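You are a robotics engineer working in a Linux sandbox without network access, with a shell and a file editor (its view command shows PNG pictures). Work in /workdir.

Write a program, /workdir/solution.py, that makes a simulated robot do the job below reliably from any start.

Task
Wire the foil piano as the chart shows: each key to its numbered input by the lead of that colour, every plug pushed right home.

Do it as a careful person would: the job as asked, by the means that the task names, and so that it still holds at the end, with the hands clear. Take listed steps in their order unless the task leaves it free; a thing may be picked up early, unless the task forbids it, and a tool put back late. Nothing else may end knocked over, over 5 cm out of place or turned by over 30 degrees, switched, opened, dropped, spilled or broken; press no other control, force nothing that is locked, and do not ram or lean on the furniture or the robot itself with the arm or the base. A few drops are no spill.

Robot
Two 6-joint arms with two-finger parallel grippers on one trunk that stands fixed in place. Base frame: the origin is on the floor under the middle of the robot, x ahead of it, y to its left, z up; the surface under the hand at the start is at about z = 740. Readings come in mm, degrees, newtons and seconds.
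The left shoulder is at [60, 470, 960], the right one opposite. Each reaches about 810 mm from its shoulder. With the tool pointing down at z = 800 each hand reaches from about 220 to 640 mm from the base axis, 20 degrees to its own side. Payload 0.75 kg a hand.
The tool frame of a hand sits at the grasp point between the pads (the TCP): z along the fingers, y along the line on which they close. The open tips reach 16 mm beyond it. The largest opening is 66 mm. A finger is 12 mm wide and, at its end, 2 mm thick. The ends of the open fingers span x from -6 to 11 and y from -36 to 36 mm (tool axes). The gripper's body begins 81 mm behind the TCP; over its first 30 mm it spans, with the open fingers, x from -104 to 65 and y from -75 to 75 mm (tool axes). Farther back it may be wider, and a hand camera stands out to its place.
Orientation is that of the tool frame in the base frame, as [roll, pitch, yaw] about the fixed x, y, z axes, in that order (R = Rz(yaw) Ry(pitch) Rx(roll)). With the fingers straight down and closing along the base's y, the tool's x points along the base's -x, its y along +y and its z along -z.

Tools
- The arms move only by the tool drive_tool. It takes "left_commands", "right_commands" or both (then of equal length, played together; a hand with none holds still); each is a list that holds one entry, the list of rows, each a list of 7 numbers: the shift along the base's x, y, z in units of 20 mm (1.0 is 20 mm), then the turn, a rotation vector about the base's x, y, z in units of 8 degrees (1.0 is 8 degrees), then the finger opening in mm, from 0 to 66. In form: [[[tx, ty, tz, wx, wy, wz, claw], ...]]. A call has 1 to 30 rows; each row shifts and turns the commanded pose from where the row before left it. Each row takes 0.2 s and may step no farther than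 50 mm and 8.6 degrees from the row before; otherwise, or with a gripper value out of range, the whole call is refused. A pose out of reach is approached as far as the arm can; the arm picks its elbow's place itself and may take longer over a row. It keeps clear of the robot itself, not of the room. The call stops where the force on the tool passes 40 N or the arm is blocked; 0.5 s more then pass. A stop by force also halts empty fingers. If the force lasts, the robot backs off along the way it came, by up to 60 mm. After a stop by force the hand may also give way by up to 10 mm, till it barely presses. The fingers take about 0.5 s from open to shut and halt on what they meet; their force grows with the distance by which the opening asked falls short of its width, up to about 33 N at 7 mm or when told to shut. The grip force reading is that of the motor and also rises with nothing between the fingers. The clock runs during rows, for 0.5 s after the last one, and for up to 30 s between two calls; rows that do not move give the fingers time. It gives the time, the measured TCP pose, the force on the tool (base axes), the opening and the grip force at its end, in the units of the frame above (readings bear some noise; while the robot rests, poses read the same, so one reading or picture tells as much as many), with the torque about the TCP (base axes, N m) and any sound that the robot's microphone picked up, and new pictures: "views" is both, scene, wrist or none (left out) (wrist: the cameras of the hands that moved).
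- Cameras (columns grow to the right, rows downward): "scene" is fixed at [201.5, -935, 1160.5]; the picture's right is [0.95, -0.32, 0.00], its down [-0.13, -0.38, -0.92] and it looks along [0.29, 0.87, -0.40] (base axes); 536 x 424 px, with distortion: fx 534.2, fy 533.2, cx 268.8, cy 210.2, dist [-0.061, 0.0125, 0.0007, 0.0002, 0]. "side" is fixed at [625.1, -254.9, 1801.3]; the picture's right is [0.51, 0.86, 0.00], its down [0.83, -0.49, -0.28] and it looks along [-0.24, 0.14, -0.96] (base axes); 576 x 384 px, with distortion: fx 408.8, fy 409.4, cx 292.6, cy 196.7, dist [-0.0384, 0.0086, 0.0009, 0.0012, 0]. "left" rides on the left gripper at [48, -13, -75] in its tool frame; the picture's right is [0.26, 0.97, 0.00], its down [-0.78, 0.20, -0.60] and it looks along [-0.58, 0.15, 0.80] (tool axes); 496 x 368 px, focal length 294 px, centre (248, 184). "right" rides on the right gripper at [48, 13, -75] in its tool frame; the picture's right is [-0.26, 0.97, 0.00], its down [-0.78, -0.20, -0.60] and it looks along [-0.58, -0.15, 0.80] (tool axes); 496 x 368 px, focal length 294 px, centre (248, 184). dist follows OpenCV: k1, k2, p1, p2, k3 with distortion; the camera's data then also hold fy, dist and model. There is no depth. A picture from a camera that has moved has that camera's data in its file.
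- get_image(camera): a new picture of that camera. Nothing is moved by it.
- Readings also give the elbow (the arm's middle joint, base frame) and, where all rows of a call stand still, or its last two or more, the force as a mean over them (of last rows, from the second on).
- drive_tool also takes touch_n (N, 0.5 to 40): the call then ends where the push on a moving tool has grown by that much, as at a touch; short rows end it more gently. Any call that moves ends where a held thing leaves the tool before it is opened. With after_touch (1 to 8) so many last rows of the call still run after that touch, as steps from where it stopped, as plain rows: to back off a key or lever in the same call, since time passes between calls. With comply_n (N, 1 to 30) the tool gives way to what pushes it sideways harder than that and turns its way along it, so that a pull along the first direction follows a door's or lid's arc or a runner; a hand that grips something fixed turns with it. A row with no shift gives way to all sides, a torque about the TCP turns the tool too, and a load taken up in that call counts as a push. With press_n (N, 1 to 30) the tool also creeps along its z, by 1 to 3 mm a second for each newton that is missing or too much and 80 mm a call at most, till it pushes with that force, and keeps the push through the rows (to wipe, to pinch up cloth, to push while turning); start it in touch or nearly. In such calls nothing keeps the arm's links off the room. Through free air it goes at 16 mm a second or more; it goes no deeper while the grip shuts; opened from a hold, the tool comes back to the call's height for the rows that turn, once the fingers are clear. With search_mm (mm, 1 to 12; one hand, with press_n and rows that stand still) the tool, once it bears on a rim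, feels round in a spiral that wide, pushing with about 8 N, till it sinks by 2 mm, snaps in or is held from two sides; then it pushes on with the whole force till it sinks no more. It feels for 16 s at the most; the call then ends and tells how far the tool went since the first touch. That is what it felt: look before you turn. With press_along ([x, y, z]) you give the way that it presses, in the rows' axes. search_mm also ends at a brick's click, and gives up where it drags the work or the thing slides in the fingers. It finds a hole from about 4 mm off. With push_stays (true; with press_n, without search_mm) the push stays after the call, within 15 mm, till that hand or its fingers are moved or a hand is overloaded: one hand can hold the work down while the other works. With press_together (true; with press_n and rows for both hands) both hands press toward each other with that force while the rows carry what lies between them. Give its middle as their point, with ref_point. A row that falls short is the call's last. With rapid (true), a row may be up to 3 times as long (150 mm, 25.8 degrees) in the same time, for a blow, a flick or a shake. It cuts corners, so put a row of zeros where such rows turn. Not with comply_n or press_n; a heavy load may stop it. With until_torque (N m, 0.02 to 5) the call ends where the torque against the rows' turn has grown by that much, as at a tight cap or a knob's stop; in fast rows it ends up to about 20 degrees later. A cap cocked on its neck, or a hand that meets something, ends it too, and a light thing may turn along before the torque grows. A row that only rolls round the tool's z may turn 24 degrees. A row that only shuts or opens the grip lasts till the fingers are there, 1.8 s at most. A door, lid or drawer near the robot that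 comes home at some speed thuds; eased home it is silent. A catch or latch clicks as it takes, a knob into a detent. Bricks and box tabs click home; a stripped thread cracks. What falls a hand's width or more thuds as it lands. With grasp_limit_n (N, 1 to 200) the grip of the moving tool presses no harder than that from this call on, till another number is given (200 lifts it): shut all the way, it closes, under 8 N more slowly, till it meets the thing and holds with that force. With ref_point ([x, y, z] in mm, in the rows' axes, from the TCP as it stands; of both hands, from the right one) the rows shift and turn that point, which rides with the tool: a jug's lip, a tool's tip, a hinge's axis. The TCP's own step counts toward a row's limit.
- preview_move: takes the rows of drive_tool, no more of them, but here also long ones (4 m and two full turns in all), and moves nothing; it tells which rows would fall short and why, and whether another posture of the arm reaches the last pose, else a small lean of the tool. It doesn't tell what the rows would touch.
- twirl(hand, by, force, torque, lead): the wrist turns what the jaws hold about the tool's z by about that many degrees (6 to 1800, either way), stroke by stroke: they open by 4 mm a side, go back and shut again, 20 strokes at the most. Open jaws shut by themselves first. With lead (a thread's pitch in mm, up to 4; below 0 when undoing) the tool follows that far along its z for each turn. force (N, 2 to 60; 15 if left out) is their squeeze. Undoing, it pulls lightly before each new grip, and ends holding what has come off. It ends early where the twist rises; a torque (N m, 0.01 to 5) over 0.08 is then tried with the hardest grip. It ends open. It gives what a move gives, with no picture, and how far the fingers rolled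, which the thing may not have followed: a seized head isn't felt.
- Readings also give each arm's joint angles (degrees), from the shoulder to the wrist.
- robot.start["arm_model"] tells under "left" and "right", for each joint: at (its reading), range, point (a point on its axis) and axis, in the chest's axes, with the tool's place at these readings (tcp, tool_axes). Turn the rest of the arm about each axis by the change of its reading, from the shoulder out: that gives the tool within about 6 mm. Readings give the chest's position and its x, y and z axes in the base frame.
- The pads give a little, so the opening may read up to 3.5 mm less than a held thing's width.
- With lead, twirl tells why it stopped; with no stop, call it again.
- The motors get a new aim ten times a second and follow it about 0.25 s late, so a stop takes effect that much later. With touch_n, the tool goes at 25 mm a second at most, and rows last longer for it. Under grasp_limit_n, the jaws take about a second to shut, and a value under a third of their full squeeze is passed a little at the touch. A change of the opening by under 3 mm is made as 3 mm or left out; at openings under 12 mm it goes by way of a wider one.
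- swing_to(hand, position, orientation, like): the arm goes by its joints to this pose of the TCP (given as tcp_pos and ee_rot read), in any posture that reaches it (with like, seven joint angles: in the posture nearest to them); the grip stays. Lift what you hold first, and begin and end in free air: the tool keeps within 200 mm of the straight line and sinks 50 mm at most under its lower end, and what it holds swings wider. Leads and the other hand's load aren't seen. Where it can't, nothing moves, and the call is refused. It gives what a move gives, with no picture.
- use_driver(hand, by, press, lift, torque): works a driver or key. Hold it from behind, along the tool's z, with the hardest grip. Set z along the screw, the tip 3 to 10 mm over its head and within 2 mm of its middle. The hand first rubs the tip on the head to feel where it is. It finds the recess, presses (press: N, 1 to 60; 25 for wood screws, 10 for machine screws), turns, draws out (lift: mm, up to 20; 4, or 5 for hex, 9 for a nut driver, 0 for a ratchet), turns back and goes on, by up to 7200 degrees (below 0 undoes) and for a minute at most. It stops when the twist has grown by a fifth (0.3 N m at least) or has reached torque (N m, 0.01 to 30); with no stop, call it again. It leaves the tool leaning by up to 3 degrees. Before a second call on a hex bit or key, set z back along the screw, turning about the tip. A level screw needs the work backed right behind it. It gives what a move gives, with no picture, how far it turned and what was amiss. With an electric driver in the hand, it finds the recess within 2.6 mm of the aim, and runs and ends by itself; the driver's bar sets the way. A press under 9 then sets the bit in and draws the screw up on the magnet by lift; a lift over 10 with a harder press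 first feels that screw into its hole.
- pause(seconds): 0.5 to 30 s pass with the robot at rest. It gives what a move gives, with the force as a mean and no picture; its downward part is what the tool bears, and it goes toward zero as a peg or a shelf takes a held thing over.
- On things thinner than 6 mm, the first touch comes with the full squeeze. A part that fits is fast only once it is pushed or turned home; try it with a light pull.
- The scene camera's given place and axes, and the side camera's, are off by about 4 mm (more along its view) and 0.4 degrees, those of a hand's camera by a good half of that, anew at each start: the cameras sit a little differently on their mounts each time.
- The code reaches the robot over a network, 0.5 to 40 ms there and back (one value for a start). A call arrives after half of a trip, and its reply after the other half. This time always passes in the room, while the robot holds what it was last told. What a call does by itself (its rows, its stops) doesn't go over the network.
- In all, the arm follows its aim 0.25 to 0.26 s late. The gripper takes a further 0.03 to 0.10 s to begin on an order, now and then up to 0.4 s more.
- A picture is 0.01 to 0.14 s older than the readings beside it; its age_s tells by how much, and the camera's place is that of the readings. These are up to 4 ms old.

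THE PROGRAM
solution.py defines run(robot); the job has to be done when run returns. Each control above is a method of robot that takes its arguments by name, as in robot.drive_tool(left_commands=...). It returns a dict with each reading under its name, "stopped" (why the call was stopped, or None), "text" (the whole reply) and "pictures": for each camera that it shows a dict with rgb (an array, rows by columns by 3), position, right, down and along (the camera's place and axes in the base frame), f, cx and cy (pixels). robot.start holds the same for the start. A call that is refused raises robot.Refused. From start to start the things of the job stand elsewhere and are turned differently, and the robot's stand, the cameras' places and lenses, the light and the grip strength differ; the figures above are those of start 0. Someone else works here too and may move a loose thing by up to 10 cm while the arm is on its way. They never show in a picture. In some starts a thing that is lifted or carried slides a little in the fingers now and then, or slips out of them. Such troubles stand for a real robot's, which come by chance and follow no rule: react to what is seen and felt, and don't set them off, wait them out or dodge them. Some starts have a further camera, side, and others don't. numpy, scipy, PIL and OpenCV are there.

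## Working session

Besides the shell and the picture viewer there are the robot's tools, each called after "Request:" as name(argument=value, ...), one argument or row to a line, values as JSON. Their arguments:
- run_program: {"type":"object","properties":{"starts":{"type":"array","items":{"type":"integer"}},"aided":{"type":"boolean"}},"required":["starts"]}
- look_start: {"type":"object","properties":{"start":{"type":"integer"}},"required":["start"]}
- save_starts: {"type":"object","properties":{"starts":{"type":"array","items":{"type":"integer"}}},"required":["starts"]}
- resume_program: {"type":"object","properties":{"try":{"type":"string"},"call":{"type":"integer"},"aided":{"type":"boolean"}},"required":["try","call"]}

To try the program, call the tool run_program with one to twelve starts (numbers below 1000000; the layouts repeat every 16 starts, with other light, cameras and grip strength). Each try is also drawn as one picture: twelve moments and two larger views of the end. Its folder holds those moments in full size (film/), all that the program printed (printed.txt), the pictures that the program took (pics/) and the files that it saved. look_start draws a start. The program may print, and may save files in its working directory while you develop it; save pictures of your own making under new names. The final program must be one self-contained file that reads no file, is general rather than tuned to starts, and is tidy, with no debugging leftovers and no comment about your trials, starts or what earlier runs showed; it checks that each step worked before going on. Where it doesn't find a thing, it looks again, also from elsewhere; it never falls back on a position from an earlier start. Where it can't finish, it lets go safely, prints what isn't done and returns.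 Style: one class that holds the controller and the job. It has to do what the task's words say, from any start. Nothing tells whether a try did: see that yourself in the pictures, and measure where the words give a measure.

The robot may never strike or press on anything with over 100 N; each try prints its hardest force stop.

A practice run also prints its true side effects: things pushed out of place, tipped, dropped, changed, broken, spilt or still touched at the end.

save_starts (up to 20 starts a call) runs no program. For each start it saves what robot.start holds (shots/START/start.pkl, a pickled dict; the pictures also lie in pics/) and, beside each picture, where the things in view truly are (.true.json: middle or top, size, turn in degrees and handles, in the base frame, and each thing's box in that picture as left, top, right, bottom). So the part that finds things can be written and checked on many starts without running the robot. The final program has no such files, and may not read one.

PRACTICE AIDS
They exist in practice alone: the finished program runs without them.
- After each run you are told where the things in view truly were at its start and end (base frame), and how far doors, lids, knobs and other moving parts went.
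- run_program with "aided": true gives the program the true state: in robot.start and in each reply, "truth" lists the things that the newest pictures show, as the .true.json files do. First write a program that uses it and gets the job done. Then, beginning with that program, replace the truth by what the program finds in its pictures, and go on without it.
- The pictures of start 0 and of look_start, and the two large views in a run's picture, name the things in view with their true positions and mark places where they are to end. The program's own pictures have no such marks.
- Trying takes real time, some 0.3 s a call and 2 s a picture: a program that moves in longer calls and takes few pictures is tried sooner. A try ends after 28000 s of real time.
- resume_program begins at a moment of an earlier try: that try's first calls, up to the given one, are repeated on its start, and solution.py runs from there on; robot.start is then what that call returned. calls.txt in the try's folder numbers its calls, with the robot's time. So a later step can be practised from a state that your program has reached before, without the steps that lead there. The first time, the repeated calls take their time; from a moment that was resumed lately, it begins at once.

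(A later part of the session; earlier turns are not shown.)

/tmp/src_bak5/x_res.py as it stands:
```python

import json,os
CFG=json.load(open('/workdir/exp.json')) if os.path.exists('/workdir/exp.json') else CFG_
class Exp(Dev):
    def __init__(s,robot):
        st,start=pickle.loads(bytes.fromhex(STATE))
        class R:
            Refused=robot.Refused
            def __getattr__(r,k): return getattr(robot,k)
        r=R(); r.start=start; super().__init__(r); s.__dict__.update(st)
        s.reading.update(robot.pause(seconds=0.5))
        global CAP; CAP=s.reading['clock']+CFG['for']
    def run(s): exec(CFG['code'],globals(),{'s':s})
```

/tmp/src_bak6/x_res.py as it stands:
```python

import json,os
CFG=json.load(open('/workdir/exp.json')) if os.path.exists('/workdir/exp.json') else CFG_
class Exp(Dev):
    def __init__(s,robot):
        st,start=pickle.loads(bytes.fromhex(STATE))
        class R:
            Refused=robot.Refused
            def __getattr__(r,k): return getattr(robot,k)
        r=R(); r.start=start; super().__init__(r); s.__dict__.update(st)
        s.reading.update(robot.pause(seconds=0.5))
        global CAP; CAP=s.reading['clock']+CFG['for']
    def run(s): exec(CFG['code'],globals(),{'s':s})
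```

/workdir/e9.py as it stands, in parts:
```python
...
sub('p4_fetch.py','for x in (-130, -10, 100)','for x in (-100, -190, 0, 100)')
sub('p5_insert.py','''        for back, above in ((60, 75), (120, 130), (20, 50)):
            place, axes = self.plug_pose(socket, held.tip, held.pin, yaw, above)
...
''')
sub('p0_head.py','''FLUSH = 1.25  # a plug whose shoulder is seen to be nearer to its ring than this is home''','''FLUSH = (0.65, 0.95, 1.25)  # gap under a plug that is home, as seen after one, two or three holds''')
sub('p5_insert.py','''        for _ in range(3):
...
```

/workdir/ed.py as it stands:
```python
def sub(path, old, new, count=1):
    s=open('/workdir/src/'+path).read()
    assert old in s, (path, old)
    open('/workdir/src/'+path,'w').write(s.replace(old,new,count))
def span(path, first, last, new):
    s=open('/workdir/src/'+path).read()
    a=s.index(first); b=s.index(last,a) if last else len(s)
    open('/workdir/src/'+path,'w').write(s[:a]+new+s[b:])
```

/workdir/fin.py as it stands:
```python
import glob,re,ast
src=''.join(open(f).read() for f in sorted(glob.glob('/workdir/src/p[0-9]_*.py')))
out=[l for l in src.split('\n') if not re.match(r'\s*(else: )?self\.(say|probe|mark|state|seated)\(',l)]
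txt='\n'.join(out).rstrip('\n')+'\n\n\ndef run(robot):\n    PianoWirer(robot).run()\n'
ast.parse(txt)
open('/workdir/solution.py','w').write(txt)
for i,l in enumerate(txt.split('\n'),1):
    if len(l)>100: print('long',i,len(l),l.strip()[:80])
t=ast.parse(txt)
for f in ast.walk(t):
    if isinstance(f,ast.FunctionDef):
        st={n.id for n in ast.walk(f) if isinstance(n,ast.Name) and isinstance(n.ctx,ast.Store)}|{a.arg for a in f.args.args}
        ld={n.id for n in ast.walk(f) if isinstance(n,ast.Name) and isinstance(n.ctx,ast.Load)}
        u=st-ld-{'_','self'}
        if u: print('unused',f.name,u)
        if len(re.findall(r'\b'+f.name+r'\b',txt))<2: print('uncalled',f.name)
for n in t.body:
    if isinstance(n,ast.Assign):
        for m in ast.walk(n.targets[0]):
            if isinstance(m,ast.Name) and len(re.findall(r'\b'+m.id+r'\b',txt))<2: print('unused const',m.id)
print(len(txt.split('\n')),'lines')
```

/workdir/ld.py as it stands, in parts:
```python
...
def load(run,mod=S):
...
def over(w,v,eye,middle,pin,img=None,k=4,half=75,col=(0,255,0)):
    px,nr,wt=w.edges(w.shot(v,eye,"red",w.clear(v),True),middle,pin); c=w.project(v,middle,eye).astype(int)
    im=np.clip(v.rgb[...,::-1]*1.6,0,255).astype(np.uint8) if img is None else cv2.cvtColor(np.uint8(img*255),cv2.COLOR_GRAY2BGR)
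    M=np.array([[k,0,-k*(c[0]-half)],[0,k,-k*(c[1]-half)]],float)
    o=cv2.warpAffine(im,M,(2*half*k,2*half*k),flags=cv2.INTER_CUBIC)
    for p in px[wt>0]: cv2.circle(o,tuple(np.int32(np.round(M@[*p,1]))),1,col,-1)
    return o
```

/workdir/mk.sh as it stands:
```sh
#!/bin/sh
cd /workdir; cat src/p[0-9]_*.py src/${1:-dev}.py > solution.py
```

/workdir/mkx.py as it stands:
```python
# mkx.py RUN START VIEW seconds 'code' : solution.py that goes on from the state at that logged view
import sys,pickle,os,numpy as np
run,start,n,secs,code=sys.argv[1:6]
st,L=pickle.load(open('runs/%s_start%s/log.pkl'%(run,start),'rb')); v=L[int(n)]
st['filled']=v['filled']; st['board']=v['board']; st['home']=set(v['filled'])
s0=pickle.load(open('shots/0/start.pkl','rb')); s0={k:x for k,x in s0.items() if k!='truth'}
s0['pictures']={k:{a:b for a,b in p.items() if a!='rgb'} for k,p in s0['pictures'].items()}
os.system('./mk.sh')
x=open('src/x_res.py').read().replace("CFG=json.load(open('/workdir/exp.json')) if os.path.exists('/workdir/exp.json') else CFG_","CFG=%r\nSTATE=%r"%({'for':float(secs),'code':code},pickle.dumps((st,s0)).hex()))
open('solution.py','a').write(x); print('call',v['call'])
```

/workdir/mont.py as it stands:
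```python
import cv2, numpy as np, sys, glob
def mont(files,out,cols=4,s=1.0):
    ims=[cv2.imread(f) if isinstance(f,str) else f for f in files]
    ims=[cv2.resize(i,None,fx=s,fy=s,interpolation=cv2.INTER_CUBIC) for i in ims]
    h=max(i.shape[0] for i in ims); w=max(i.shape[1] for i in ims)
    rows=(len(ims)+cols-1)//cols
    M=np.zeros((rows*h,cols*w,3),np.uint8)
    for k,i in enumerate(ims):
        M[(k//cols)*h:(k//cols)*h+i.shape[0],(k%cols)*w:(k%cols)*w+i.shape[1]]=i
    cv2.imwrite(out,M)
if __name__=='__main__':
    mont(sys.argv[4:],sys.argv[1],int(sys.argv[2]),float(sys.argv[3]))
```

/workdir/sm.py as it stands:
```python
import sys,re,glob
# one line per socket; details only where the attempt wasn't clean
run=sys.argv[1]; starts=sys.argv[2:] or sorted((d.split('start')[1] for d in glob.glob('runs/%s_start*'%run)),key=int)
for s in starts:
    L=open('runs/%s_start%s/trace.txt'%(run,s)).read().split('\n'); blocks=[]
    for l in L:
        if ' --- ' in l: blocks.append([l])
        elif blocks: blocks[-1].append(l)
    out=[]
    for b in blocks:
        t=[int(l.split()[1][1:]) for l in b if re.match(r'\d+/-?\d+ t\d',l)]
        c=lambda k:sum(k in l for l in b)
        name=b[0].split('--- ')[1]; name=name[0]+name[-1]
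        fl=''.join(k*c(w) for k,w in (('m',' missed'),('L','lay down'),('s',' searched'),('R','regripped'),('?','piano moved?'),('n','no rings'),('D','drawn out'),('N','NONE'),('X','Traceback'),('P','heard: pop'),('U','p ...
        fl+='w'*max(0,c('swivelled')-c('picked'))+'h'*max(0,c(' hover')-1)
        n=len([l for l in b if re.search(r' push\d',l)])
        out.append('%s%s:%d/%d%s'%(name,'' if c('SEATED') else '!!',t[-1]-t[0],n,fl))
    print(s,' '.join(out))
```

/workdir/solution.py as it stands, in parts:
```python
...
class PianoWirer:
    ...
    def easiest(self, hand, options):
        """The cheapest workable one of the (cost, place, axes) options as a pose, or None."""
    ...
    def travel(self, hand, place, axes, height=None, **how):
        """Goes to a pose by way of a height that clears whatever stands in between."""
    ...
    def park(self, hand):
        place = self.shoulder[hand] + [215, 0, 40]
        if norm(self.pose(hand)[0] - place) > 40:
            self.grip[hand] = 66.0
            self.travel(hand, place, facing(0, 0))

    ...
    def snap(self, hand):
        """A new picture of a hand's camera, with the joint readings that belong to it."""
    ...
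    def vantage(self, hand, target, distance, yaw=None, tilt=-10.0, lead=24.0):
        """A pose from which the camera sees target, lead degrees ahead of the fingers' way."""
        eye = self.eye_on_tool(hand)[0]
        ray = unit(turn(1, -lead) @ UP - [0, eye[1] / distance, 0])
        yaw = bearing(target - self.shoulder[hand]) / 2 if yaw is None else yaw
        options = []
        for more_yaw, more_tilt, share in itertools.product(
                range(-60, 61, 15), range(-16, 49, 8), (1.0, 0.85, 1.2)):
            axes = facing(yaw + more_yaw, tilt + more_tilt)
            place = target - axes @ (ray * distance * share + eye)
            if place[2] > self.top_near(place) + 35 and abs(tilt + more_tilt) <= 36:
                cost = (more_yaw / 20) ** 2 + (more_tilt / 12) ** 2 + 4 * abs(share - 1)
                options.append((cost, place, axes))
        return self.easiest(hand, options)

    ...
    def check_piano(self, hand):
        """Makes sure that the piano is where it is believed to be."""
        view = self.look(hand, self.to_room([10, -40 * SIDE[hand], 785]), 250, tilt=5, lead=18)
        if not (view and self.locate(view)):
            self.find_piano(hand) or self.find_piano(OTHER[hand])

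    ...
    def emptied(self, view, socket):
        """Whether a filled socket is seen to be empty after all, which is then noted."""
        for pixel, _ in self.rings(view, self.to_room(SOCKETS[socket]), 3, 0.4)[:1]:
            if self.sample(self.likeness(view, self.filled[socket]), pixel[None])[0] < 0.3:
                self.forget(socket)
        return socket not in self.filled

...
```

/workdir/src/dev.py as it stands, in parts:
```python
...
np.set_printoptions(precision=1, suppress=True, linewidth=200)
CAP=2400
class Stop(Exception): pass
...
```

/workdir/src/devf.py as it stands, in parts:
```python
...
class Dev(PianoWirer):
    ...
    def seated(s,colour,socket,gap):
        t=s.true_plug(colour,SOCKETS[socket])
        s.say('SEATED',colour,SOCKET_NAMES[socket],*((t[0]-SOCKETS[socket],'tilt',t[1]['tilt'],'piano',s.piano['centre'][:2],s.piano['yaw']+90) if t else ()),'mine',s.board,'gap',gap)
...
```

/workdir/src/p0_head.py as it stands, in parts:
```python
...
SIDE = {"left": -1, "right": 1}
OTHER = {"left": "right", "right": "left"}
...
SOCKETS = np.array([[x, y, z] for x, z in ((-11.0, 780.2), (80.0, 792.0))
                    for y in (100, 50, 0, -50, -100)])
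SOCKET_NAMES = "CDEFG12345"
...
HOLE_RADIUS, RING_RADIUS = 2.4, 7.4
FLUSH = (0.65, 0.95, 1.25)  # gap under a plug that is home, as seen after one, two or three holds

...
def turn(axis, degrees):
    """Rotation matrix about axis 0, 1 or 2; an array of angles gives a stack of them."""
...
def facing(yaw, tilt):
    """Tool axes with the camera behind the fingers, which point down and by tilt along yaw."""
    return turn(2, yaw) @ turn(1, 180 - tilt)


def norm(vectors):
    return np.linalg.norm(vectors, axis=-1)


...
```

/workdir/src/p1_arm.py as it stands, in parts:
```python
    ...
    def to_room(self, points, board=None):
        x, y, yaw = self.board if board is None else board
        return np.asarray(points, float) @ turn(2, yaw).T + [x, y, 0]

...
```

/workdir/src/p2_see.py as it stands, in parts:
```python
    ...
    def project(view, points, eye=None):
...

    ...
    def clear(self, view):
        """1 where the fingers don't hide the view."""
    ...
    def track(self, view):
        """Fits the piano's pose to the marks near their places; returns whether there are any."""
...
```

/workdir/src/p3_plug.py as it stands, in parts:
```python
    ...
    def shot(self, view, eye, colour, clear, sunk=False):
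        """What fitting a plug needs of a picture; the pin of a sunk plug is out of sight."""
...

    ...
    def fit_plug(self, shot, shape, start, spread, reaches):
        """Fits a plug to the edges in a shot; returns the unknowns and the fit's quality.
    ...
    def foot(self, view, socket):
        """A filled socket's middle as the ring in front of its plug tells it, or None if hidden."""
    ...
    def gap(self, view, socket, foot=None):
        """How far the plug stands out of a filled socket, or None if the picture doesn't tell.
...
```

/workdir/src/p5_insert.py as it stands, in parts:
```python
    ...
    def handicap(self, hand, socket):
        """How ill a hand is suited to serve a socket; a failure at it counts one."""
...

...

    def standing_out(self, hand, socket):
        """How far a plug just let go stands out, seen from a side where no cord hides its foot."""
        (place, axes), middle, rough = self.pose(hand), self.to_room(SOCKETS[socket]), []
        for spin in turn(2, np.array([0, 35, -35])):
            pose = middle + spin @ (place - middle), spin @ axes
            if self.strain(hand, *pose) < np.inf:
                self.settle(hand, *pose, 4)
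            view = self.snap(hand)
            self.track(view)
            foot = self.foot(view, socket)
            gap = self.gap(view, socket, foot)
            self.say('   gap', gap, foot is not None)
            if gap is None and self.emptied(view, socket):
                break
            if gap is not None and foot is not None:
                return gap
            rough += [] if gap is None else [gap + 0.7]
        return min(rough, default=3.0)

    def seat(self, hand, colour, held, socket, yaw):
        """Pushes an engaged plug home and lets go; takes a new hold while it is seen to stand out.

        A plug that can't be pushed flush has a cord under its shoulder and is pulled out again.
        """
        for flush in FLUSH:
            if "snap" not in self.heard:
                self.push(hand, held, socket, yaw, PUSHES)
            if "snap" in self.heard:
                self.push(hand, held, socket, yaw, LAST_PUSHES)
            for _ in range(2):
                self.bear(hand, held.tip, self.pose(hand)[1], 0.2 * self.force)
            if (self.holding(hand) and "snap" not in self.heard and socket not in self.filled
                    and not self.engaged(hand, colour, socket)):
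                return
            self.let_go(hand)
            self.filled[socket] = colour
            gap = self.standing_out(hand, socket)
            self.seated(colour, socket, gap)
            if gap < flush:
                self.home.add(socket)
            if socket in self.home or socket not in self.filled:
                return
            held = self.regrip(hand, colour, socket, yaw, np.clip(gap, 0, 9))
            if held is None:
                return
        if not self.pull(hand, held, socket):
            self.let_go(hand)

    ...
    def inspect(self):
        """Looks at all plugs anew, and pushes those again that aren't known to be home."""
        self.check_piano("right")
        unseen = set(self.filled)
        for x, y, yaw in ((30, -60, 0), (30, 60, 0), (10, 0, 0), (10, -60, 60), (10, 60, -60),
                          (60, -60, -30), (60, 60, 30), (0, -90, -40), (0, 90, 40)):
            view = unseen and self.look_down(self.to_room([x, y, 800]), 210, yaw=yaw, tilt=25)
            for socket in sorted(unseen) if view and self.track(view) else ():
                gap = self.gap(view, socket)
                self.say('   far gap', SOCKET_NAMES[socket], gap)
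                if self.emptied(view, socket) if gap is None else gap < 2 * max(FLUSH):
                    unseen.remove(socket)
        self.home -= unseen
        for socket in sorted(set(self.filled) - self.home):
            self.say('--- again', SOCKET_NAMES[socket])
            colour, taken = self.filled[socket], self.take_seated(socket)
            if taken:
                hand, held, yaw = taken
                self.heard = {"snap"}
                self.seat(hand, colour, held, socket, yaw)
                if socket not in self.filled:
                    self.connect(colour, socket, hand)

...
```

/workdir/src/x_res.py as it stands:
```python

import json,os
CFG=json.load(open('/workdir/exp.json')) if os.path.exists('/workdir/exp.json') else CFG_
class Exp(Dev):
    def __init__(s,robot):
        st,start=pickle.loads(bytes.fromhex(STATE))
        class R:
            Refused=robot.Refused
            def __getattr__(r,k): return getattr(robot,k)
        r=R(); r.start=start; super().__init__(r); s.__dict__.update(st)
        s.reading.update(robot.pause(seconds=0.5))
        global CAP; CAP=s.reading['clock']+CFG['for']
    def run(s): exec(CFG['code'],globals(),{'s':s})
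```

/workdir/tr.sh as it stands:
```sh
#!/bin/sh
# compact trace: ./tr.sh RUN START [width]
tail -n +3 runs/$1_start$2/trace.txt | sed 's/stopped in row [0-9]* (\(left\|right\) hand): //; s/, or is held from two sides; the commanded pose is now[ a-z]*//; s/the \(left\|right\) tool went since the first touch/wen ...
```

View /workdir/v/a.png

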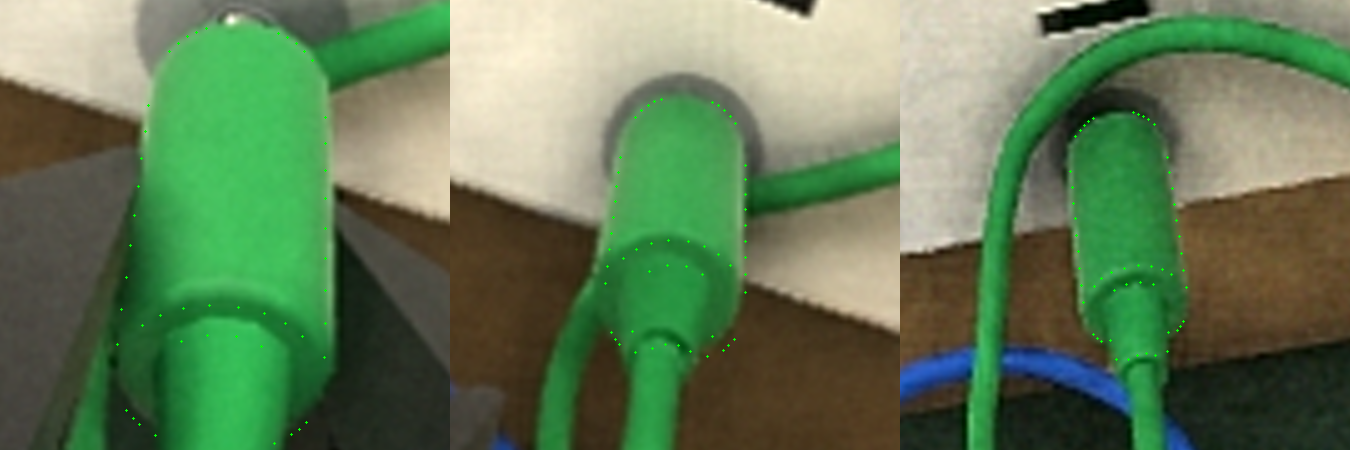

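```bash
cd /workdir && cat > t71.py <<'E'
from ld import *
import re
from multiprocessing import Pool
def one(d):
    w,V=load(d); out=[]; w.home=set()
    L=open('runs/%s/trace.txt'%d).read().split('\n')
    idx=sorted({int(l.split()[0].split('/')[1]) for l in L if 'far gap' in l})
    for i in idx:
        v=V[i]; w.filled=dict(v.filled); w.board=v.board
        if len(w.filled)<10 or not w.track(v): continue
        for k in range(10):
            f=w.foot(v,k); r=w.gap(v,k); g=None if f is None else w.gap(v,k,f)
            m=w.to_room(S.SOCKETS[k]); ray=v.eye[0]-m
            out.append((d,i,k,np.nan if r is None else r,np.nan if g is None else g,S.norm(ray),np.degrees(np.arccos(ray[2]/S.norm(ray)))))
    return out
D=[d.split('/')[-1] for d in sorted(glob.glob('runs/031_*')+glob.glob('runs/022_*'))]
R=sum(Pool(6).map(one,D),[]); pickle.dump(R,open('/tmp/far.pkl','wb'))
A=np.array([r[2:] for r in R])
for name,sel in (('keys',A[:,0]<5),('inputs',A[:,0]>=5)):
    for lo,hi in ((0,210),(210,240),(240,400)):
        B=A[sel&(A[:,3]>=lo)&(A[:,3]<hi)]
        for c,n in ((1,'rough'),(2,'foot')):
            x=B[:,c]; x=x[np.isfinite(x)]
            print(name,lo,n,len(x),'/',len(B),np.percentile(x,[1,10,50,90,97,100]) if len(x) else '', 'angle',np.percentile(B[:,4],[10,50,90]))
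E
nproc; python t71.py
```

```text
2
keys 0 rough 103 / 155 [-3.1 -2.4 -0.8  0.6  2.1  3.7] angle [27.4 31.3 36.5]
keys 0 foot 40 / 155 [-0.7 -0.4  0.   0.4  1.3  2. ] angle [27.4 31.3 36.5]
keys 210 rough 87 / 129 [-1.9 -1.2 -0.5  1.2  2.8  6.7] angle [33.7 37.9 43.8]
keys 210 foot 67 / 129 [-0.6 -0.2  0.1  1.3  1.5  3.3] angle [33.7 37.9 43.8]
keys 240 rough 30 / 81 [-1.1 -0.8 -0.1  1.1  2.8  2.8] angle [43.7 48.7 57.1]
keys 240 foot 24 / 81 [-1.  -0.8 -0.   0.8  1.7  2.7] angle [43.7 48.7 57.1]
inputs 0 rough 1 / 2 [-0. -0. -0. -0. -0. -0.] angle [37.9 38.1 38.2]
inputs 0 foot 1 / 2 [0.5 0.5 0.5 0.5 0.5 0.5] angle [37.9 38.1 38.2]
inputs 210 rough 13 / 26 [-1.  -0.8 -0.3  0.5  1.   1.3] angle [41.7 46.4 53.4]
inputs 210 foot 11 / 26 [-0.3 -0.3  0.4  1.5  1.5  1.5] angle [41.7 46.4 53.4]
inputs 240 rough 200 / 337 [-1.1 -0.5  0.3  1.6  2.9 13.5] angle [49.3 52.7 58.4]
inputs 240 foot 117 / 337 [-0.2  0.2  0.8  1.7  2.   6.9] angle [49.3 52.7 58.4]
```

```bash
cd /workdir && awk '$2>1300 && $2<1365 {printf "%s:%s:%s ", $1,$2,substr($4,1,1)}' runs/032_start5009/calls.txt; cat > t72.py <<'E'
from ld import *
w,V=load('032_start5009'); w.home=set()
w.filled={0:'red',1:'yellow',2:'green',3:'blue',4:'purple',5:'yellow',6:'red',8:'purple',9:'blue'}
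ims=[]
for i in (117,118,120,123,124,125):
    v=V[i]; t=w.track(v); f=w.foot(v,2); print(i,t,w.gap(v,2,f),f is not None)
    ims.append(over(w,v,v.eye,w.to_room(S.SOCKETS[2])+13.5*S.UP,-S.UP,k=3,half=45))
mont(ims,'v/a.png',6,0.85)
E
python t72.py
```

```text
600:1301.0:d 601:1301.0:g 602:1306.1:d 603:1306.1:g 604:1310.8:d 605:1312.3:d 606:1312.4:g 607:1314.4:d 608:1315.8:d 609:1317.1:d 610:1318.4:d 611:1319.7:d 612:1322.2:d 613:1323.5:d 614:1325.6:d 615:1339.2:d 616:1339.2:g 617:1343.3:d 618:1345.7:d 619:1347.0:d 620:1348.6:d 621:1349.8:d 622:1353.9:d 623:1355.2:d 624:1356.3:d 625:1358.3:d 626:1358.3:g 117 True None False
118 True None False
120 True None False
123 True None False
124 True 2.2918075817777113 True
125 True None False
```

View /workdir/v/a.png

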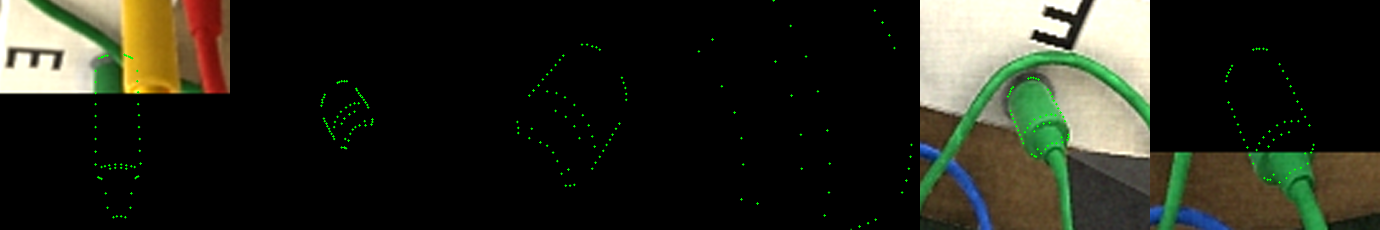

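```bash
cd /workdir && python - <<'E'
import pickle,numpy as np
p='runs/032_start5009/log.pkl'; st,L=pickle.load(open(p,'rb'))
L[117]['filled']={0:'red',1:'yellow',2:'green',3:'blue',4:'purple',5:'yellow',6:'red',8:'purple',9:'blue'}; L[117]['board']=np.array([407.1,-4.3,-4.6])
pickle.dump((st,L),open(p,'wb'))
E
python mkx.py 032 5009 117 70 "
def T(tag):
    s.robot.get_image(camera='scene'); s.say(tag,[(np.round(t['centre'],1).tolist(),t['tilt']) for t in s.truth if t['name']=='green plug'],'F',s.force,'at',s.to_board(s.pose('left')[0]))
s.grip['left']=66.0
plug=s.plugs_in(s.snap('left'),'green')[0]; T('before')
s.pick('left',plug); T('picked')
send=s.send
def slow(hand,rows,**how):
    if how.get('touch_n')!=7: return send(hand,rows,**how)
    for i in range(0,len(rows),2):
        r=send(hand,rows[i:i+2],**how); T('row %d %s'%(i,r))
s.send=slow
spot=s.swivel_spot('left',7)
s.hoist('left',s.to_room([-110,spot[0],0]),s.board[2]+180+spot[1],s.anchor('green')); T('end')"
```

```text
call 606
```

Request:
resume_program(
  try="032_start5009",
  call=606,
  aided=true,
)

```text
start 5009: the program ran to its end; ended at 1313 s after 2 calls; force stops 0; side effects: none; picture: runs/034_start5009/film.png
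truly, at the start (base frame, mm): red patch lead middle [569.0, 294.0, 744.0]; red plug middle [462.0, 306.0, 749.0], turned 95.0 degrees; red plug middle [461.0, 262.0, 746.0], turned 100.0 degrees; yellow patch lead middle [407.0, 287.0, 743.0]; yellow plug middle [301.0, 256.0, 746.0], turned 117.0 degrees; yellow plug middle [319.0, 220.0, 746.0], turned 117.0 degrees; green patch lead middle [555.0, 400.0, 743.0]; green plug middle [454.0, 415.0, 746.0], turned 89.0 degrees; green plug middle [440.0, 379.0, 746.0], turned 98.0 degrees; blue patch lead middle [555.0, -301.0, 743.0]; blue plug middle [449.0, -270.0, 746.0], turned 84.0 degrees; blue plug middle [445.0, -310.0, 746.0], turned 84.0 degrees; purple patch lead middle [527.0, -229.0, 743.0]; purple plug middle [426.0, -185.0, 746.0], turned 77.0 degrees; purple plug middle [417.0, -224.0, 746.0], turned 77.0 degrees; foil piano middle [403.0, -1.0, 766.0], turned -94.0 degrees
truly, at the end (base frame, mm): red patch lead middle [482.0, 51.0, 822.0]; red plug middle [399.0, 100.0, 792.0], turned 89.0 degrees; red plug middle [486.0, 43.0, 804.0], turned 105.0 degrees; yellow patch lead middle [491.0, 60.0, 824.0]; yellow plug middle [395.0, 50.0, 792.0], turned 94.0 degrees; yellow plug middle [489.0, 93.0, 804.0], turned 86.0 degrees; green patch lead middle [393.0, 45.0, 794.0]; green plug middle [376.0, 192.0, 748.0], turned 173.0 degrees; green plug middle [391.0, -1.0, 794.0], turned 79.0 degrees; blue patch lead middle [450.0, -50.0, 818.0]; blue plug middle [475.0, -106.0, 804.0], turned 82.0 degrees; blue plug middle [388.0, -50.0, 792.0], turned 86.0 degrees; purple patch lead middle [472.0, -116.0, 810.0]; purple plug middle [479.0, -56.0, 804.0], turned 49.0 degrees; purple plug middle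 [385.0, -100.0, 792.0], turned 76.0 degrees; foil piano middle [403.0, -1.0, 766.0], turned -94.0 degrees
EXC
filled 9 heard set() calls 1 pics 1 cpu 0 clock 1313.4
```

```bash
cd /workdir && cat > t73.py <<'E'
import glob,re,numpy as np
rows=[]
for f in sorted(glob.glob('runs/0*/trace.txt')):
    for l in open(f):
        m=re.search(r'(\d+)/(\d+) t\d+ SEATED (\w+) (\w) \[(.*?)\] tilt (\d+).* gap (\S+)$',l.strip())
        if m and m[7]!='None':
            t=np.array(m[5].split(),float); rows.append((f[5:-10],int(m[2]),m[3],m[4],t,int(m[6]),float(m[7])))
import pickle; pickle.dump(rows,open('/tmp/seated.pkl','wb'))
print(len(rows),sorted({r[0][:3] for r in rows}))
T=np.array([r[4][2]-(12 if r[3].isdigit() else 11.8) for r in rows]); G=np.array([r[6] for r in rows])
print('true hist',dict(zip(*np.unique(np.round(T),return_counts=True))))
print('flush: measured pct',np.percentile(G[T<0.5],[1,10,50,90,95,99]).round(2))
for k in (1,2,3): print(k,[(r[0][:3]+r[0][9:],r[2][0]+r[3],r[6]) for r,t in zip(rows,T) if round(t)==k])
E
python t73.py | sed "s/np.float64//g; s/np.int64//g; s/'//g"
```

```text
563 [019, 020, 021, 022, 026, 029, 031]
true hist {(-6.0): (1), (-2.0): (1), (-1.0): (31), (0.0): (474), (1.0): (6), (2.0): (37), (3.0): (10), (4.0): (1), (5.0): (1), (6.0): (1)}
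flush: measured pct [-1.5  -0.84 -0.1   0.3   0.5   2.94]
1 [(020209, gE, 0.6), (020215, yD, 4.6), (020216, bF, 0.8), (020216, b5, 1.4), (021213, g3, 1.1), (0293010, r2, 0.9)]
2 [(019192, y1, 0.8), (019192, bF, 2.6), (019202, r2, 2.6), (019205, g3, 1.5), (020208, yD, 1.4), (020208, r2, 1.6), (020209, y1, 0.2), (020209, gE, 1.9), (020211, bF, 1.6), (020213, g3, 1.6), (020214, yD, 1.9), (020217, y1, 1.4), (021213, g3, 1.9), (0221000, r2, 2.1), (0221001, r2, 2.1), (0221008, bF, 2.3), (0293001, r2, 2.5), (0293001, r2, 2.3), (0293001, r2, 2.1), (0293004, rC, 3.3), (0293004, r2, 2.2), (0293004, rC, 4.4), (0293006, g3, 2.7), (0293008, rC, 1.7), (0293009, gE, 3.7), (0293010, b5, 2.4), (0314001, gE, 1.9), (0314001, gE, 2.1), (0314001, gE, 1.6), (0314002, y1, 1.2), (0314002, y1, 1.1), (0314003, bF, 1.3), (0314003, bF, 1.7), (0314003, bF, 1.4), (0314003, bF, 2.2), (0314003, bF, 1.9), (0314005, pG, 2.2)]
3 [(020213, g3, 2.3), (020213, g3, 2.3), (020214, g3, 3.1), (0221000, r2, 1.5), (0293001, b5, 3.1), (0293008, gE, 3.7), (0293008, gE, 3.7), (0293008, gE, 3.8), (0293009, gE, 3.7), (0293009, gE, 4.3)]
```

```bash
cd /workdir && python fin.py >/dev/null; cat > t74.py <<'E'
from ld import *
from multiprocessing import Pool
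rows=pickle.load(open('/tmp/seated.pkl','rb'))
def one(d):
    w,V=load(d); out=[]
    for r in rows:
        if r[0]!=d or r[1]>=len(V): continue
        v=V[r[1]]; k=S.SOCKET_NAMES.index(r[3]); w.filled=dict(v.filled); w.filled[k]=r[2]; w.board=v.board
        w.track(v); f=w.foot(v,k)
        if f is None: continue
        g=w.gap(v,k,f); ray=v.eye[0]-f
        out.append((d,r[1],k,r[2],r[4][2]-(12 if k>4 else 11.8),np.nan if g is None else g,S.norm(ray),np.degrees(np.arccos(ray[2]/S.norm(ray))),r[5]))
    return out
D=sorted({r[0] for r in rows})
R=sum(Pool(2).map(one,D),[]); pickle.dump(R,open('/tmp/near.pkl','wb'))
A=np.array([r[4:] for r in R]); np.set_printoptions(precision=2)
print('dist',np.percentile(A[:,2],[5,50,95]))
for lo,hi in ((0,36),(36,42),(42,48),(48,90)):
    B=A[(A[:,3]>=lo)&(A[:,3]<hi)&np.isfinite(A[:,1])]; F=B[B[:,0]<0.5,1]; P=B[(B[:,0]>1.5)&(B[:,0]<2.5),1]
    print(lo,len(F),'flush mean/sd',F.mean().round(2),F.std().round(2),F.max().round(2),'| 2mm:',np.sort(P).round(1))
E
time python t74.py
```

```text
dist [149.53 155.68 162.04]
0 58 flush mean/sd -0.1 0.43 1.8 | 2mm: [1.5]
36 162 flush mean/sd -0.07 0.26 0.63 | 2mm: [1.2 1.3 1.4 1.7 1.7 1.7 1.9 1.9 1.9 2.  2.1 2.2 2.3 2.5 2.6]
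42 218 flush mean/sd 0.01 0.26 0.86 | 2mm: [1.6 1.7 2.  2.1 2.2 2.2 2.3 2.4 3.7 4.4]
48 45 flush mean/sd 0.06 0.25 0.94 | 2mm: [1.1 1.6 1.9 1.9 2.1 2.1 2.2 2.4 2.7]
real	1m18.444s
user	2m23.161s
sys	0m4.790s
```

```bash
cd /workdir && cat > t75.py <<'E'
from ld import *
from multiprocessing import Pool
R=pickle.load(open('/tmp/near.pkl','rb'))
R=[r for i,r in enumerate(R) if 0.5<r[4]<2.5 or (r[4]<0.5 and (i%3==0 or r[7]<36))]+[('032_start5009',115,2,'green',2.2,0.3,155,31,-1)]
VAR=[(0.15,2),(0.15,4),(0.08,2),(0.08,4),(0.04,6)]
def one(d):
    w,V=load(d); out=[]
    for r in R:
        if r[0]!=d: continue
        v=V[r[1]]; k=r[2]; w.filled=dict(v.filled); w.filled[k]=r[3]; w.board=v.board
        w.track(v); foot=w.foot(v,k); shot=w.shot(v,v.eye,r[3],w.clear(v),sunk=True); xs=[]
        def shape(x):
            pin=S.turn(0,x[3])@S.turn(1,x[4])@-S.UP
            return foot+x[:3]-S.BODY_HALF*pin,pin
        for doubt,t in VAR:
            x,q=max((w.fit_plug(shot,shape,[0,0,g,0,0],np.array([doubt,doubt,4,t,t]),(4,2.5,1.5)) for g in (0,4,8)),key=lambda f:f[1]); xs.append(np.r_[x,q])
        out.append((r,np.array(xs)))
    return out
O=sum(Pool(2).map(one,sorted({r[0] for r in R})),[]); pickle.dump(O,open('/tmp/near2.pkl','wb'))
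np.set_printoptions(precision=2)
T=np.array([o[0][4] for o in O]); X=np.array([o[1] for o in O]); TT=np.array([o[0][8] for o in O])
print('5009',X[-1][:,:] if O[-1][0][0].startswith('032') else '')
print('true tilt flush',np.bincount(TT[T<0.5]),'2mm',np.bincount(TT[(T>1.5)&(TT>=0)]))
for j,v in enumerate(VAR):
    ok=X[:,j,5]>0.7; F=X[ok&(T<0.5),j,2]; P=X[ok&(T>1.5),j,2]
    print(v,len(F),'flush',F.mean().round(2),F.std().round(2),np.sort(F)[-4:],'2mm',np.sort(P)[:7],P.mean().round(2))
E
python t75.py
```

```text
5009 [[ 0.06 -0.17  0.22  1.46 -0.49  0.89]
 [ 0.06 -0.18  0.37  1.52 -0.62  0.89]
 [ 0.02 -0.07  0.25  1.75 -0.39  0.9 ]
 [ 0.02 -0.09  0.54  1.85 -0.68  0.86]
 [ 0.01 -0.02  0.31  1.88 -0.41  0.88]]
true tilt flush [ 95 112   0   0   0   0   0   0   0   0   0   0   0   0   0   0   0   0   0   0   0   0   0   0   0   0   0   0   0   0   0   0   0   0   0   0   0   0   0   0   0   0   0   0   0   0   0   0   0
   0   0   0   0   0   0   0   0   0   0   0   0   0   0   0   0   0   0   0   0   0   0   0   0   0   0   0   0   0   0   0   0   0   0   0   0   0   0   0   0   0   1] 2mm [ 3 22  9  1]
(0.15, 2) 207 flush -0.05 0.32 [0.8  0.86 0.92 1.8 ] 2mm [0.22 1.06 1.24 1.34 1.41 1.47 1.64] 2.02
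(0.15, 4) 207 flush -0.04 0.36 [0.83 1.   1.56 2.14] 2mm [0.37 0.92 1.34 1.39 1.41 1.6  1.64] 2.14
(0.08, 2) 207 flush -0.0 0.38 [0.89 0.94 1.84 2.86] 2mm [0.25 1.03 1.38 1.44 1.46 1.66 1.69] 2.03
(0.08, 4) 207 flush -0.0 0.36 [0.84 1.04 1.5  2.09] 2mm [0.54 0.89 1.45 1.47 1.48 1.64 1.67] 2.1
(0.04, 6) 207 flush 0.0 0.35 [0.9  0.98 1.36 1.64] 2mm [0.31 0.43 0.81 1.47 1.48 1.48 1.54] 2.01
```

```bash
cd /workdir && cat > t76.py <<'E'
from ld import *
w,V=load('032_start5009'); w.home=set(); w.board=np.array([407.1,-4.3,-4.6]); b0=w.board.copy()
names={0:'red',1:'yellow',2:'green',3:'blue',4:'purple'}
ims=[]
for v in V[30:]:
    for k in names:
        w.board=b0; m=w.to_room(S.SOCKETS[k]); ray=v.eye[0]-m; p=w.project(v,m)
        if 145<S.norm(ray)<167 and abs(p[0]-258)<45 and 60<p[1]<150:
            w.filled={k:names[k]}; w.track(v); f=w.foot(v,k); g=None if f is None else w.gap(v,k,f)
            if g is not None:
                print(v.n,k,round(g,2),np.degrees(np.arccos(ray[2]/S.norm(ray))).round(),v.hand)
                im=over(w,v,v.eye,f+(13.5+g)*S.UP,-S.UP,k=6,half=36,col=(0,0,255)); ims.append(im)
mont(ims[-3:],'v/a.png',3,1.0)
E
python t76.py
```

```text
40 4 -0.01 45.0 right
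73 3 -0.2 44.0 right
115 2 0.26 26.0 left
```

View /workdir/v/a.png

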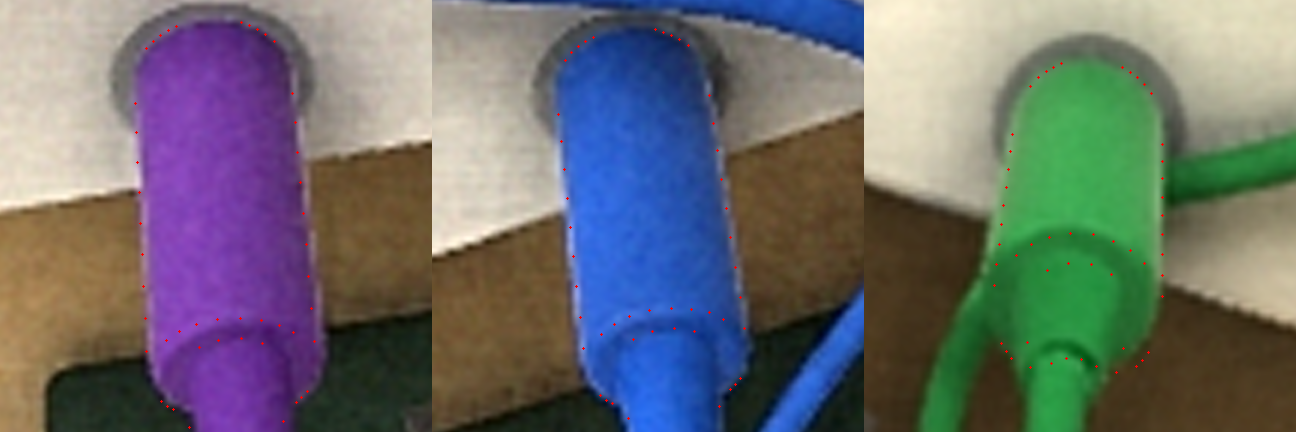

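```bash
cd /workdir && cp solution.py final_v2.py && diff -q final_v2.py runs/032_start5009/solution.py; python - <<'E'
from ed import *
span('p5_insert.py','    def standing_out(','    def seat(','''    def standing_out(self, hand, socket, yaw):
        """How far a plug stands out, seen at a slant from a side where no cord hides its foot."""
        self.grip[hand], rough = 24.0, []
        for more in (0, 35, -35, 70, -70):
            ways = {(aside, tilt): facing(yaw + more + aside, tilt)
                    for aside in (0, -15, 15) for tilt in (38, 32)}
            pose = self.easiest(hand, [
                (abs(aside) / 10 - tilt / 5, self.to_room(SOCKETS[socket]) - axes @ FOOT_IN_VIEW, axes)
                for (aside, tilt), axes in ways.items()])
            if pose is None:
                continue
            self.travel(hand, *pose, 0 if norm(pose[0] - self.pose(hand)[0]) < 40 else 900)
            view = self.snap(hand)
            self.track(view)
            foot = self.foot(view, socket)
            gap = self.gap(view, socket, foot)
            self.say('   gap', SOCKET_NAMES[socket], more, gap, foot is not None)
            if gap is None and self.emptied(view, socket):
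                break
            if gap is not None and foot is not None:
                return gap
            rough += [] if gap is None else [gap + 0.7]
        return min(rough, default=3.0)

''')
sub('p5_insert.py','''            ways = {(aside, tilt): facing(yaw + more + aside, tilt)
                    for aside in (0, -15, 15) for tilt in (38, 32)}
            pose = self.easiest(hand, [
                (abs(aside) / 10 - tilt / 5, self.to_room(SOCKETS[socket]) - axes @ FOOT_IN_VIEW, axes)
                for (aside, tilt), axes in ways.items()])
''','''            options = []
            for aside, tilt in itertools.product((0, -15, 15), (38, 32)):
                axes = facing(yaw + more + aside, tilt)
                options.append((abs(aside) / 10 - tilt / 5,
                                self.to_room(SOCKETS[socket]) - axes @ FOOT_IN_VIEW, axes))
            pose = self.easiest(hand, options)
''')
sub('p5_insert.py','gap = self.standing_out(hand, socket)','gap = self.standing_out(hand, socket, yaw)')
span('p5_insert.py','        """Looks at all plugs anew','        for socket in sorted(set(self.filled) - self.home):','''        """Looks at each plug anew, and pushes those again that aren't seen to be home."""
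        self.check_piano("right")
        for socket in sorted(self.home, key=lambda socket: SOCKETS[socket, 1]):
            hand = min(SIDE, key=lambda hand: self.handicap(hand, socket))
            self.park(OTHER[hand])
            self.say('--- look', SOCKET_NAMES[socket])
            if self.standing_out(hand, socket, self.board[2]) > max(FLUSH):
                self.home.discard(socket)
''')
sub('p0_head.py','FLUSH = (0.65, 0.95, 1.25)  # gap under a plug that is home, as seen after one, two or three holds',
'''FLUSH = (0.6, 0.8, 1.0)  # gap under a plug that is home, as seen after one, two or three holds
FOOT_IN_VIEW = np.array([12.0, 0.0, 72.0])  # a socket in the tool's frame while that gap is viewed''')
E
sed -i "s/if ' --- ' in l: blocks.append/if ' --- ' in l and not (' --- look' in l and ' --- look' in blocks[-1][0]): blocks.append/" sm.py
python fin.py; python mkx.py 032 5009 117 200 "
s.grip['left']=66.0
s.inspect()"
```

```text
uncalled __init__
1561 lines
call 606
```

Request:
resume_program(
  try="032_start5009",
  call=606,
  aided=true,
)

```text
start 5009: the program ran to its end; ended at 1456 s after 64 calls; force stops 0; side effects: none; picture: runs/035_start5009/film.png
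truly, at the start (base frame, mm): red patch lead middle [569.0, 294.0, 744.0]; red plug middle [462.0, 306.0, 749.0], turned 95.0 degrees; red plug middle [461.0, 262.0, 746.0], turned 100.0 degrees; yellow patch lead middle [407.0, 287.0, 743.0]; yellow plug middle [301.0, 256.0, 746.0], turned 117.0 degrees; yellow plug middle [319.0, 220.0, 746.0], turned 117.0 degrees; green patch lead middle [555.0, 400.0, 743.0]; green plug middle [454.0, 415.0, 746.0], turned 89.0 degrees; green plug middle [440.0, 379.0, 746.0], turned 98.0 degrees; blue patch lead middle [555.0, -301.0, 743.0]; blue plug middle [449.0, -270.0, 746.0], turned 84.0 degrees; blue plug middle [445.0, -310.0, 746.0], turned 84.0 degrees; purple patch lead middle [527.0, -229.0, 743.0]; purple plug middle [426.0, -185.0, 746.0], turned 77.0 degrees; purple plug middle [417.0, -224.0, 746.0], turned 77.0 degrees; foil piano middle [403.0, -1.0, 766.0], turned -94.0 degrees
truly, at the end (base frame, mm): red patch lead middle [482.0, 51.0, 822.0]; red plug middle [399.0, 100.0, 792.0], turned 90.0 degrees; red plug middle [486.0, 43.0, 804.0], turned 105.0 degrees; yellow patch lead middle [491.0, 59.0, 824.0]; yellow plug middle [395.0, 50.0, 792.0], turned 94.0 degrees; yellow plug middle [489.0, 93.0, 804.0], turned 86.0 degrees; green patch lead middle [394.0, 47.0, 793.0]; green plug middle [377.0, 192.0, 748.0], turned 173.0 degrees; green plug middle [392.0, 0.0, 791.0], turned 78.0 degrees; blue patch lead middle [450.0, -49.0, 818.0]; blue plug middle [475.0, -106.0, 804.0], turned 82.0 degrees; blue plug middle [388.0, -50.0, 792.0], turned 86.0 degrees; purple patch lead middle [472.0, -116.0, 810.0]; purple plug middle [479.0, -56.0, 804.0], turned 49.0 degrees; purple plug middle [385.0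, -100.0, 792.0], turned 76.0 degrees; foil piano middle [403.0, -1.0, 766.0], turned -94.0 degrees
filled 9 heard {'snap'} calls 63 pics 15 cpu 4 clock 1456.4
```

```bash
cd /workdir && ./tr.sh 035 5009 120 | grep -v "track\|--- look" | head -40
```

```text
6/1 t1333 gap G 0 0.0 True
9/2 t1338 gap 5 0 0.1 True
12/3 t1343 gap F 0 0.1 True
15/4 t1348 gap 4 0 -0.3 True
18/5 t1353 gap E 0 1.6 True
24/6 t1373 gap D 0 0.1 True
27/7 t1378 gap 2 0 -1.0 False
29/8 t1381 gap 2 35 -1.0 False
31/9 t1387 gap 2 -35 -2.0 False
33/10 t1392 gap 2 -70 -0.0 True
37/11 t1403 gap C 0 -0.0 True
40/12 t1409 gap 1 0 -0.2 True
40/12 t1409 --- again E
49/12 t1435 regripped
50/13 t1435 at r q 0.97 true-sock [-1. 0.2 13.8] | err [1. 0.2 -1. ] tilt 2 true 1
50/13 t1435 engaged? [0.8 -0.3 12.7] 31.4 1.0
51/13 t1437 push15,0,0 tip [-0.2 -0.6 -15.4] rot [-0.3 0. 0.2] F [-0.1 4.3 17.7] op 11.1
52/13 t1439 push19,0,0 tip [0.1 -0.2 -15.5] rot [-0. -0.1 0.2] F [-1. 0.5 19.5] op 11.1
53/13 t1440 push19,2,0 tip [-0.1 0.1 -15.6] rot [0.2 1.6 0.2] F [-0.4 0.1 17.7] op 11.1
54/13 t1442 push19,-2,0 tip [1.1 -0.2 -16.1] rot [0.1 -1.4 -0.5] F [0.2 1.2 17.6] op 11.1
55/13 t1444 push19,0,2 tip [1. 0.5 -16.3] rot [1.5 -0.4 0.1] F [-0.2 -0.5 20.9] op 11.1
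56/13 t1446 push19,0,-2 tip [0.9 -0.5 -16.4] rot [-1.1 -0.2 0. ] F [0.1 -0.5 17.6] op 11.1
57/13 t1447 push20,0,0 tip [1. -0.1 -16.8] rot [-0.8 -0. 0.2] F [0.7 1.8 21.6] op 11.1
63/14 t1456 gap E 0 0.2 True
63/14 t1456 SEATED green E [-0. 0.2 10.8] tilt 0 piano [403.0, -1.0] -4.0 mine [406.9 -4.4 -4.7] gap 0.2
```

```bash
cd /workdir && sed -i 's/^CAP=2400/CAP=3600/' src/dev.py && ./mk.sh
```

```text
(no output)
```

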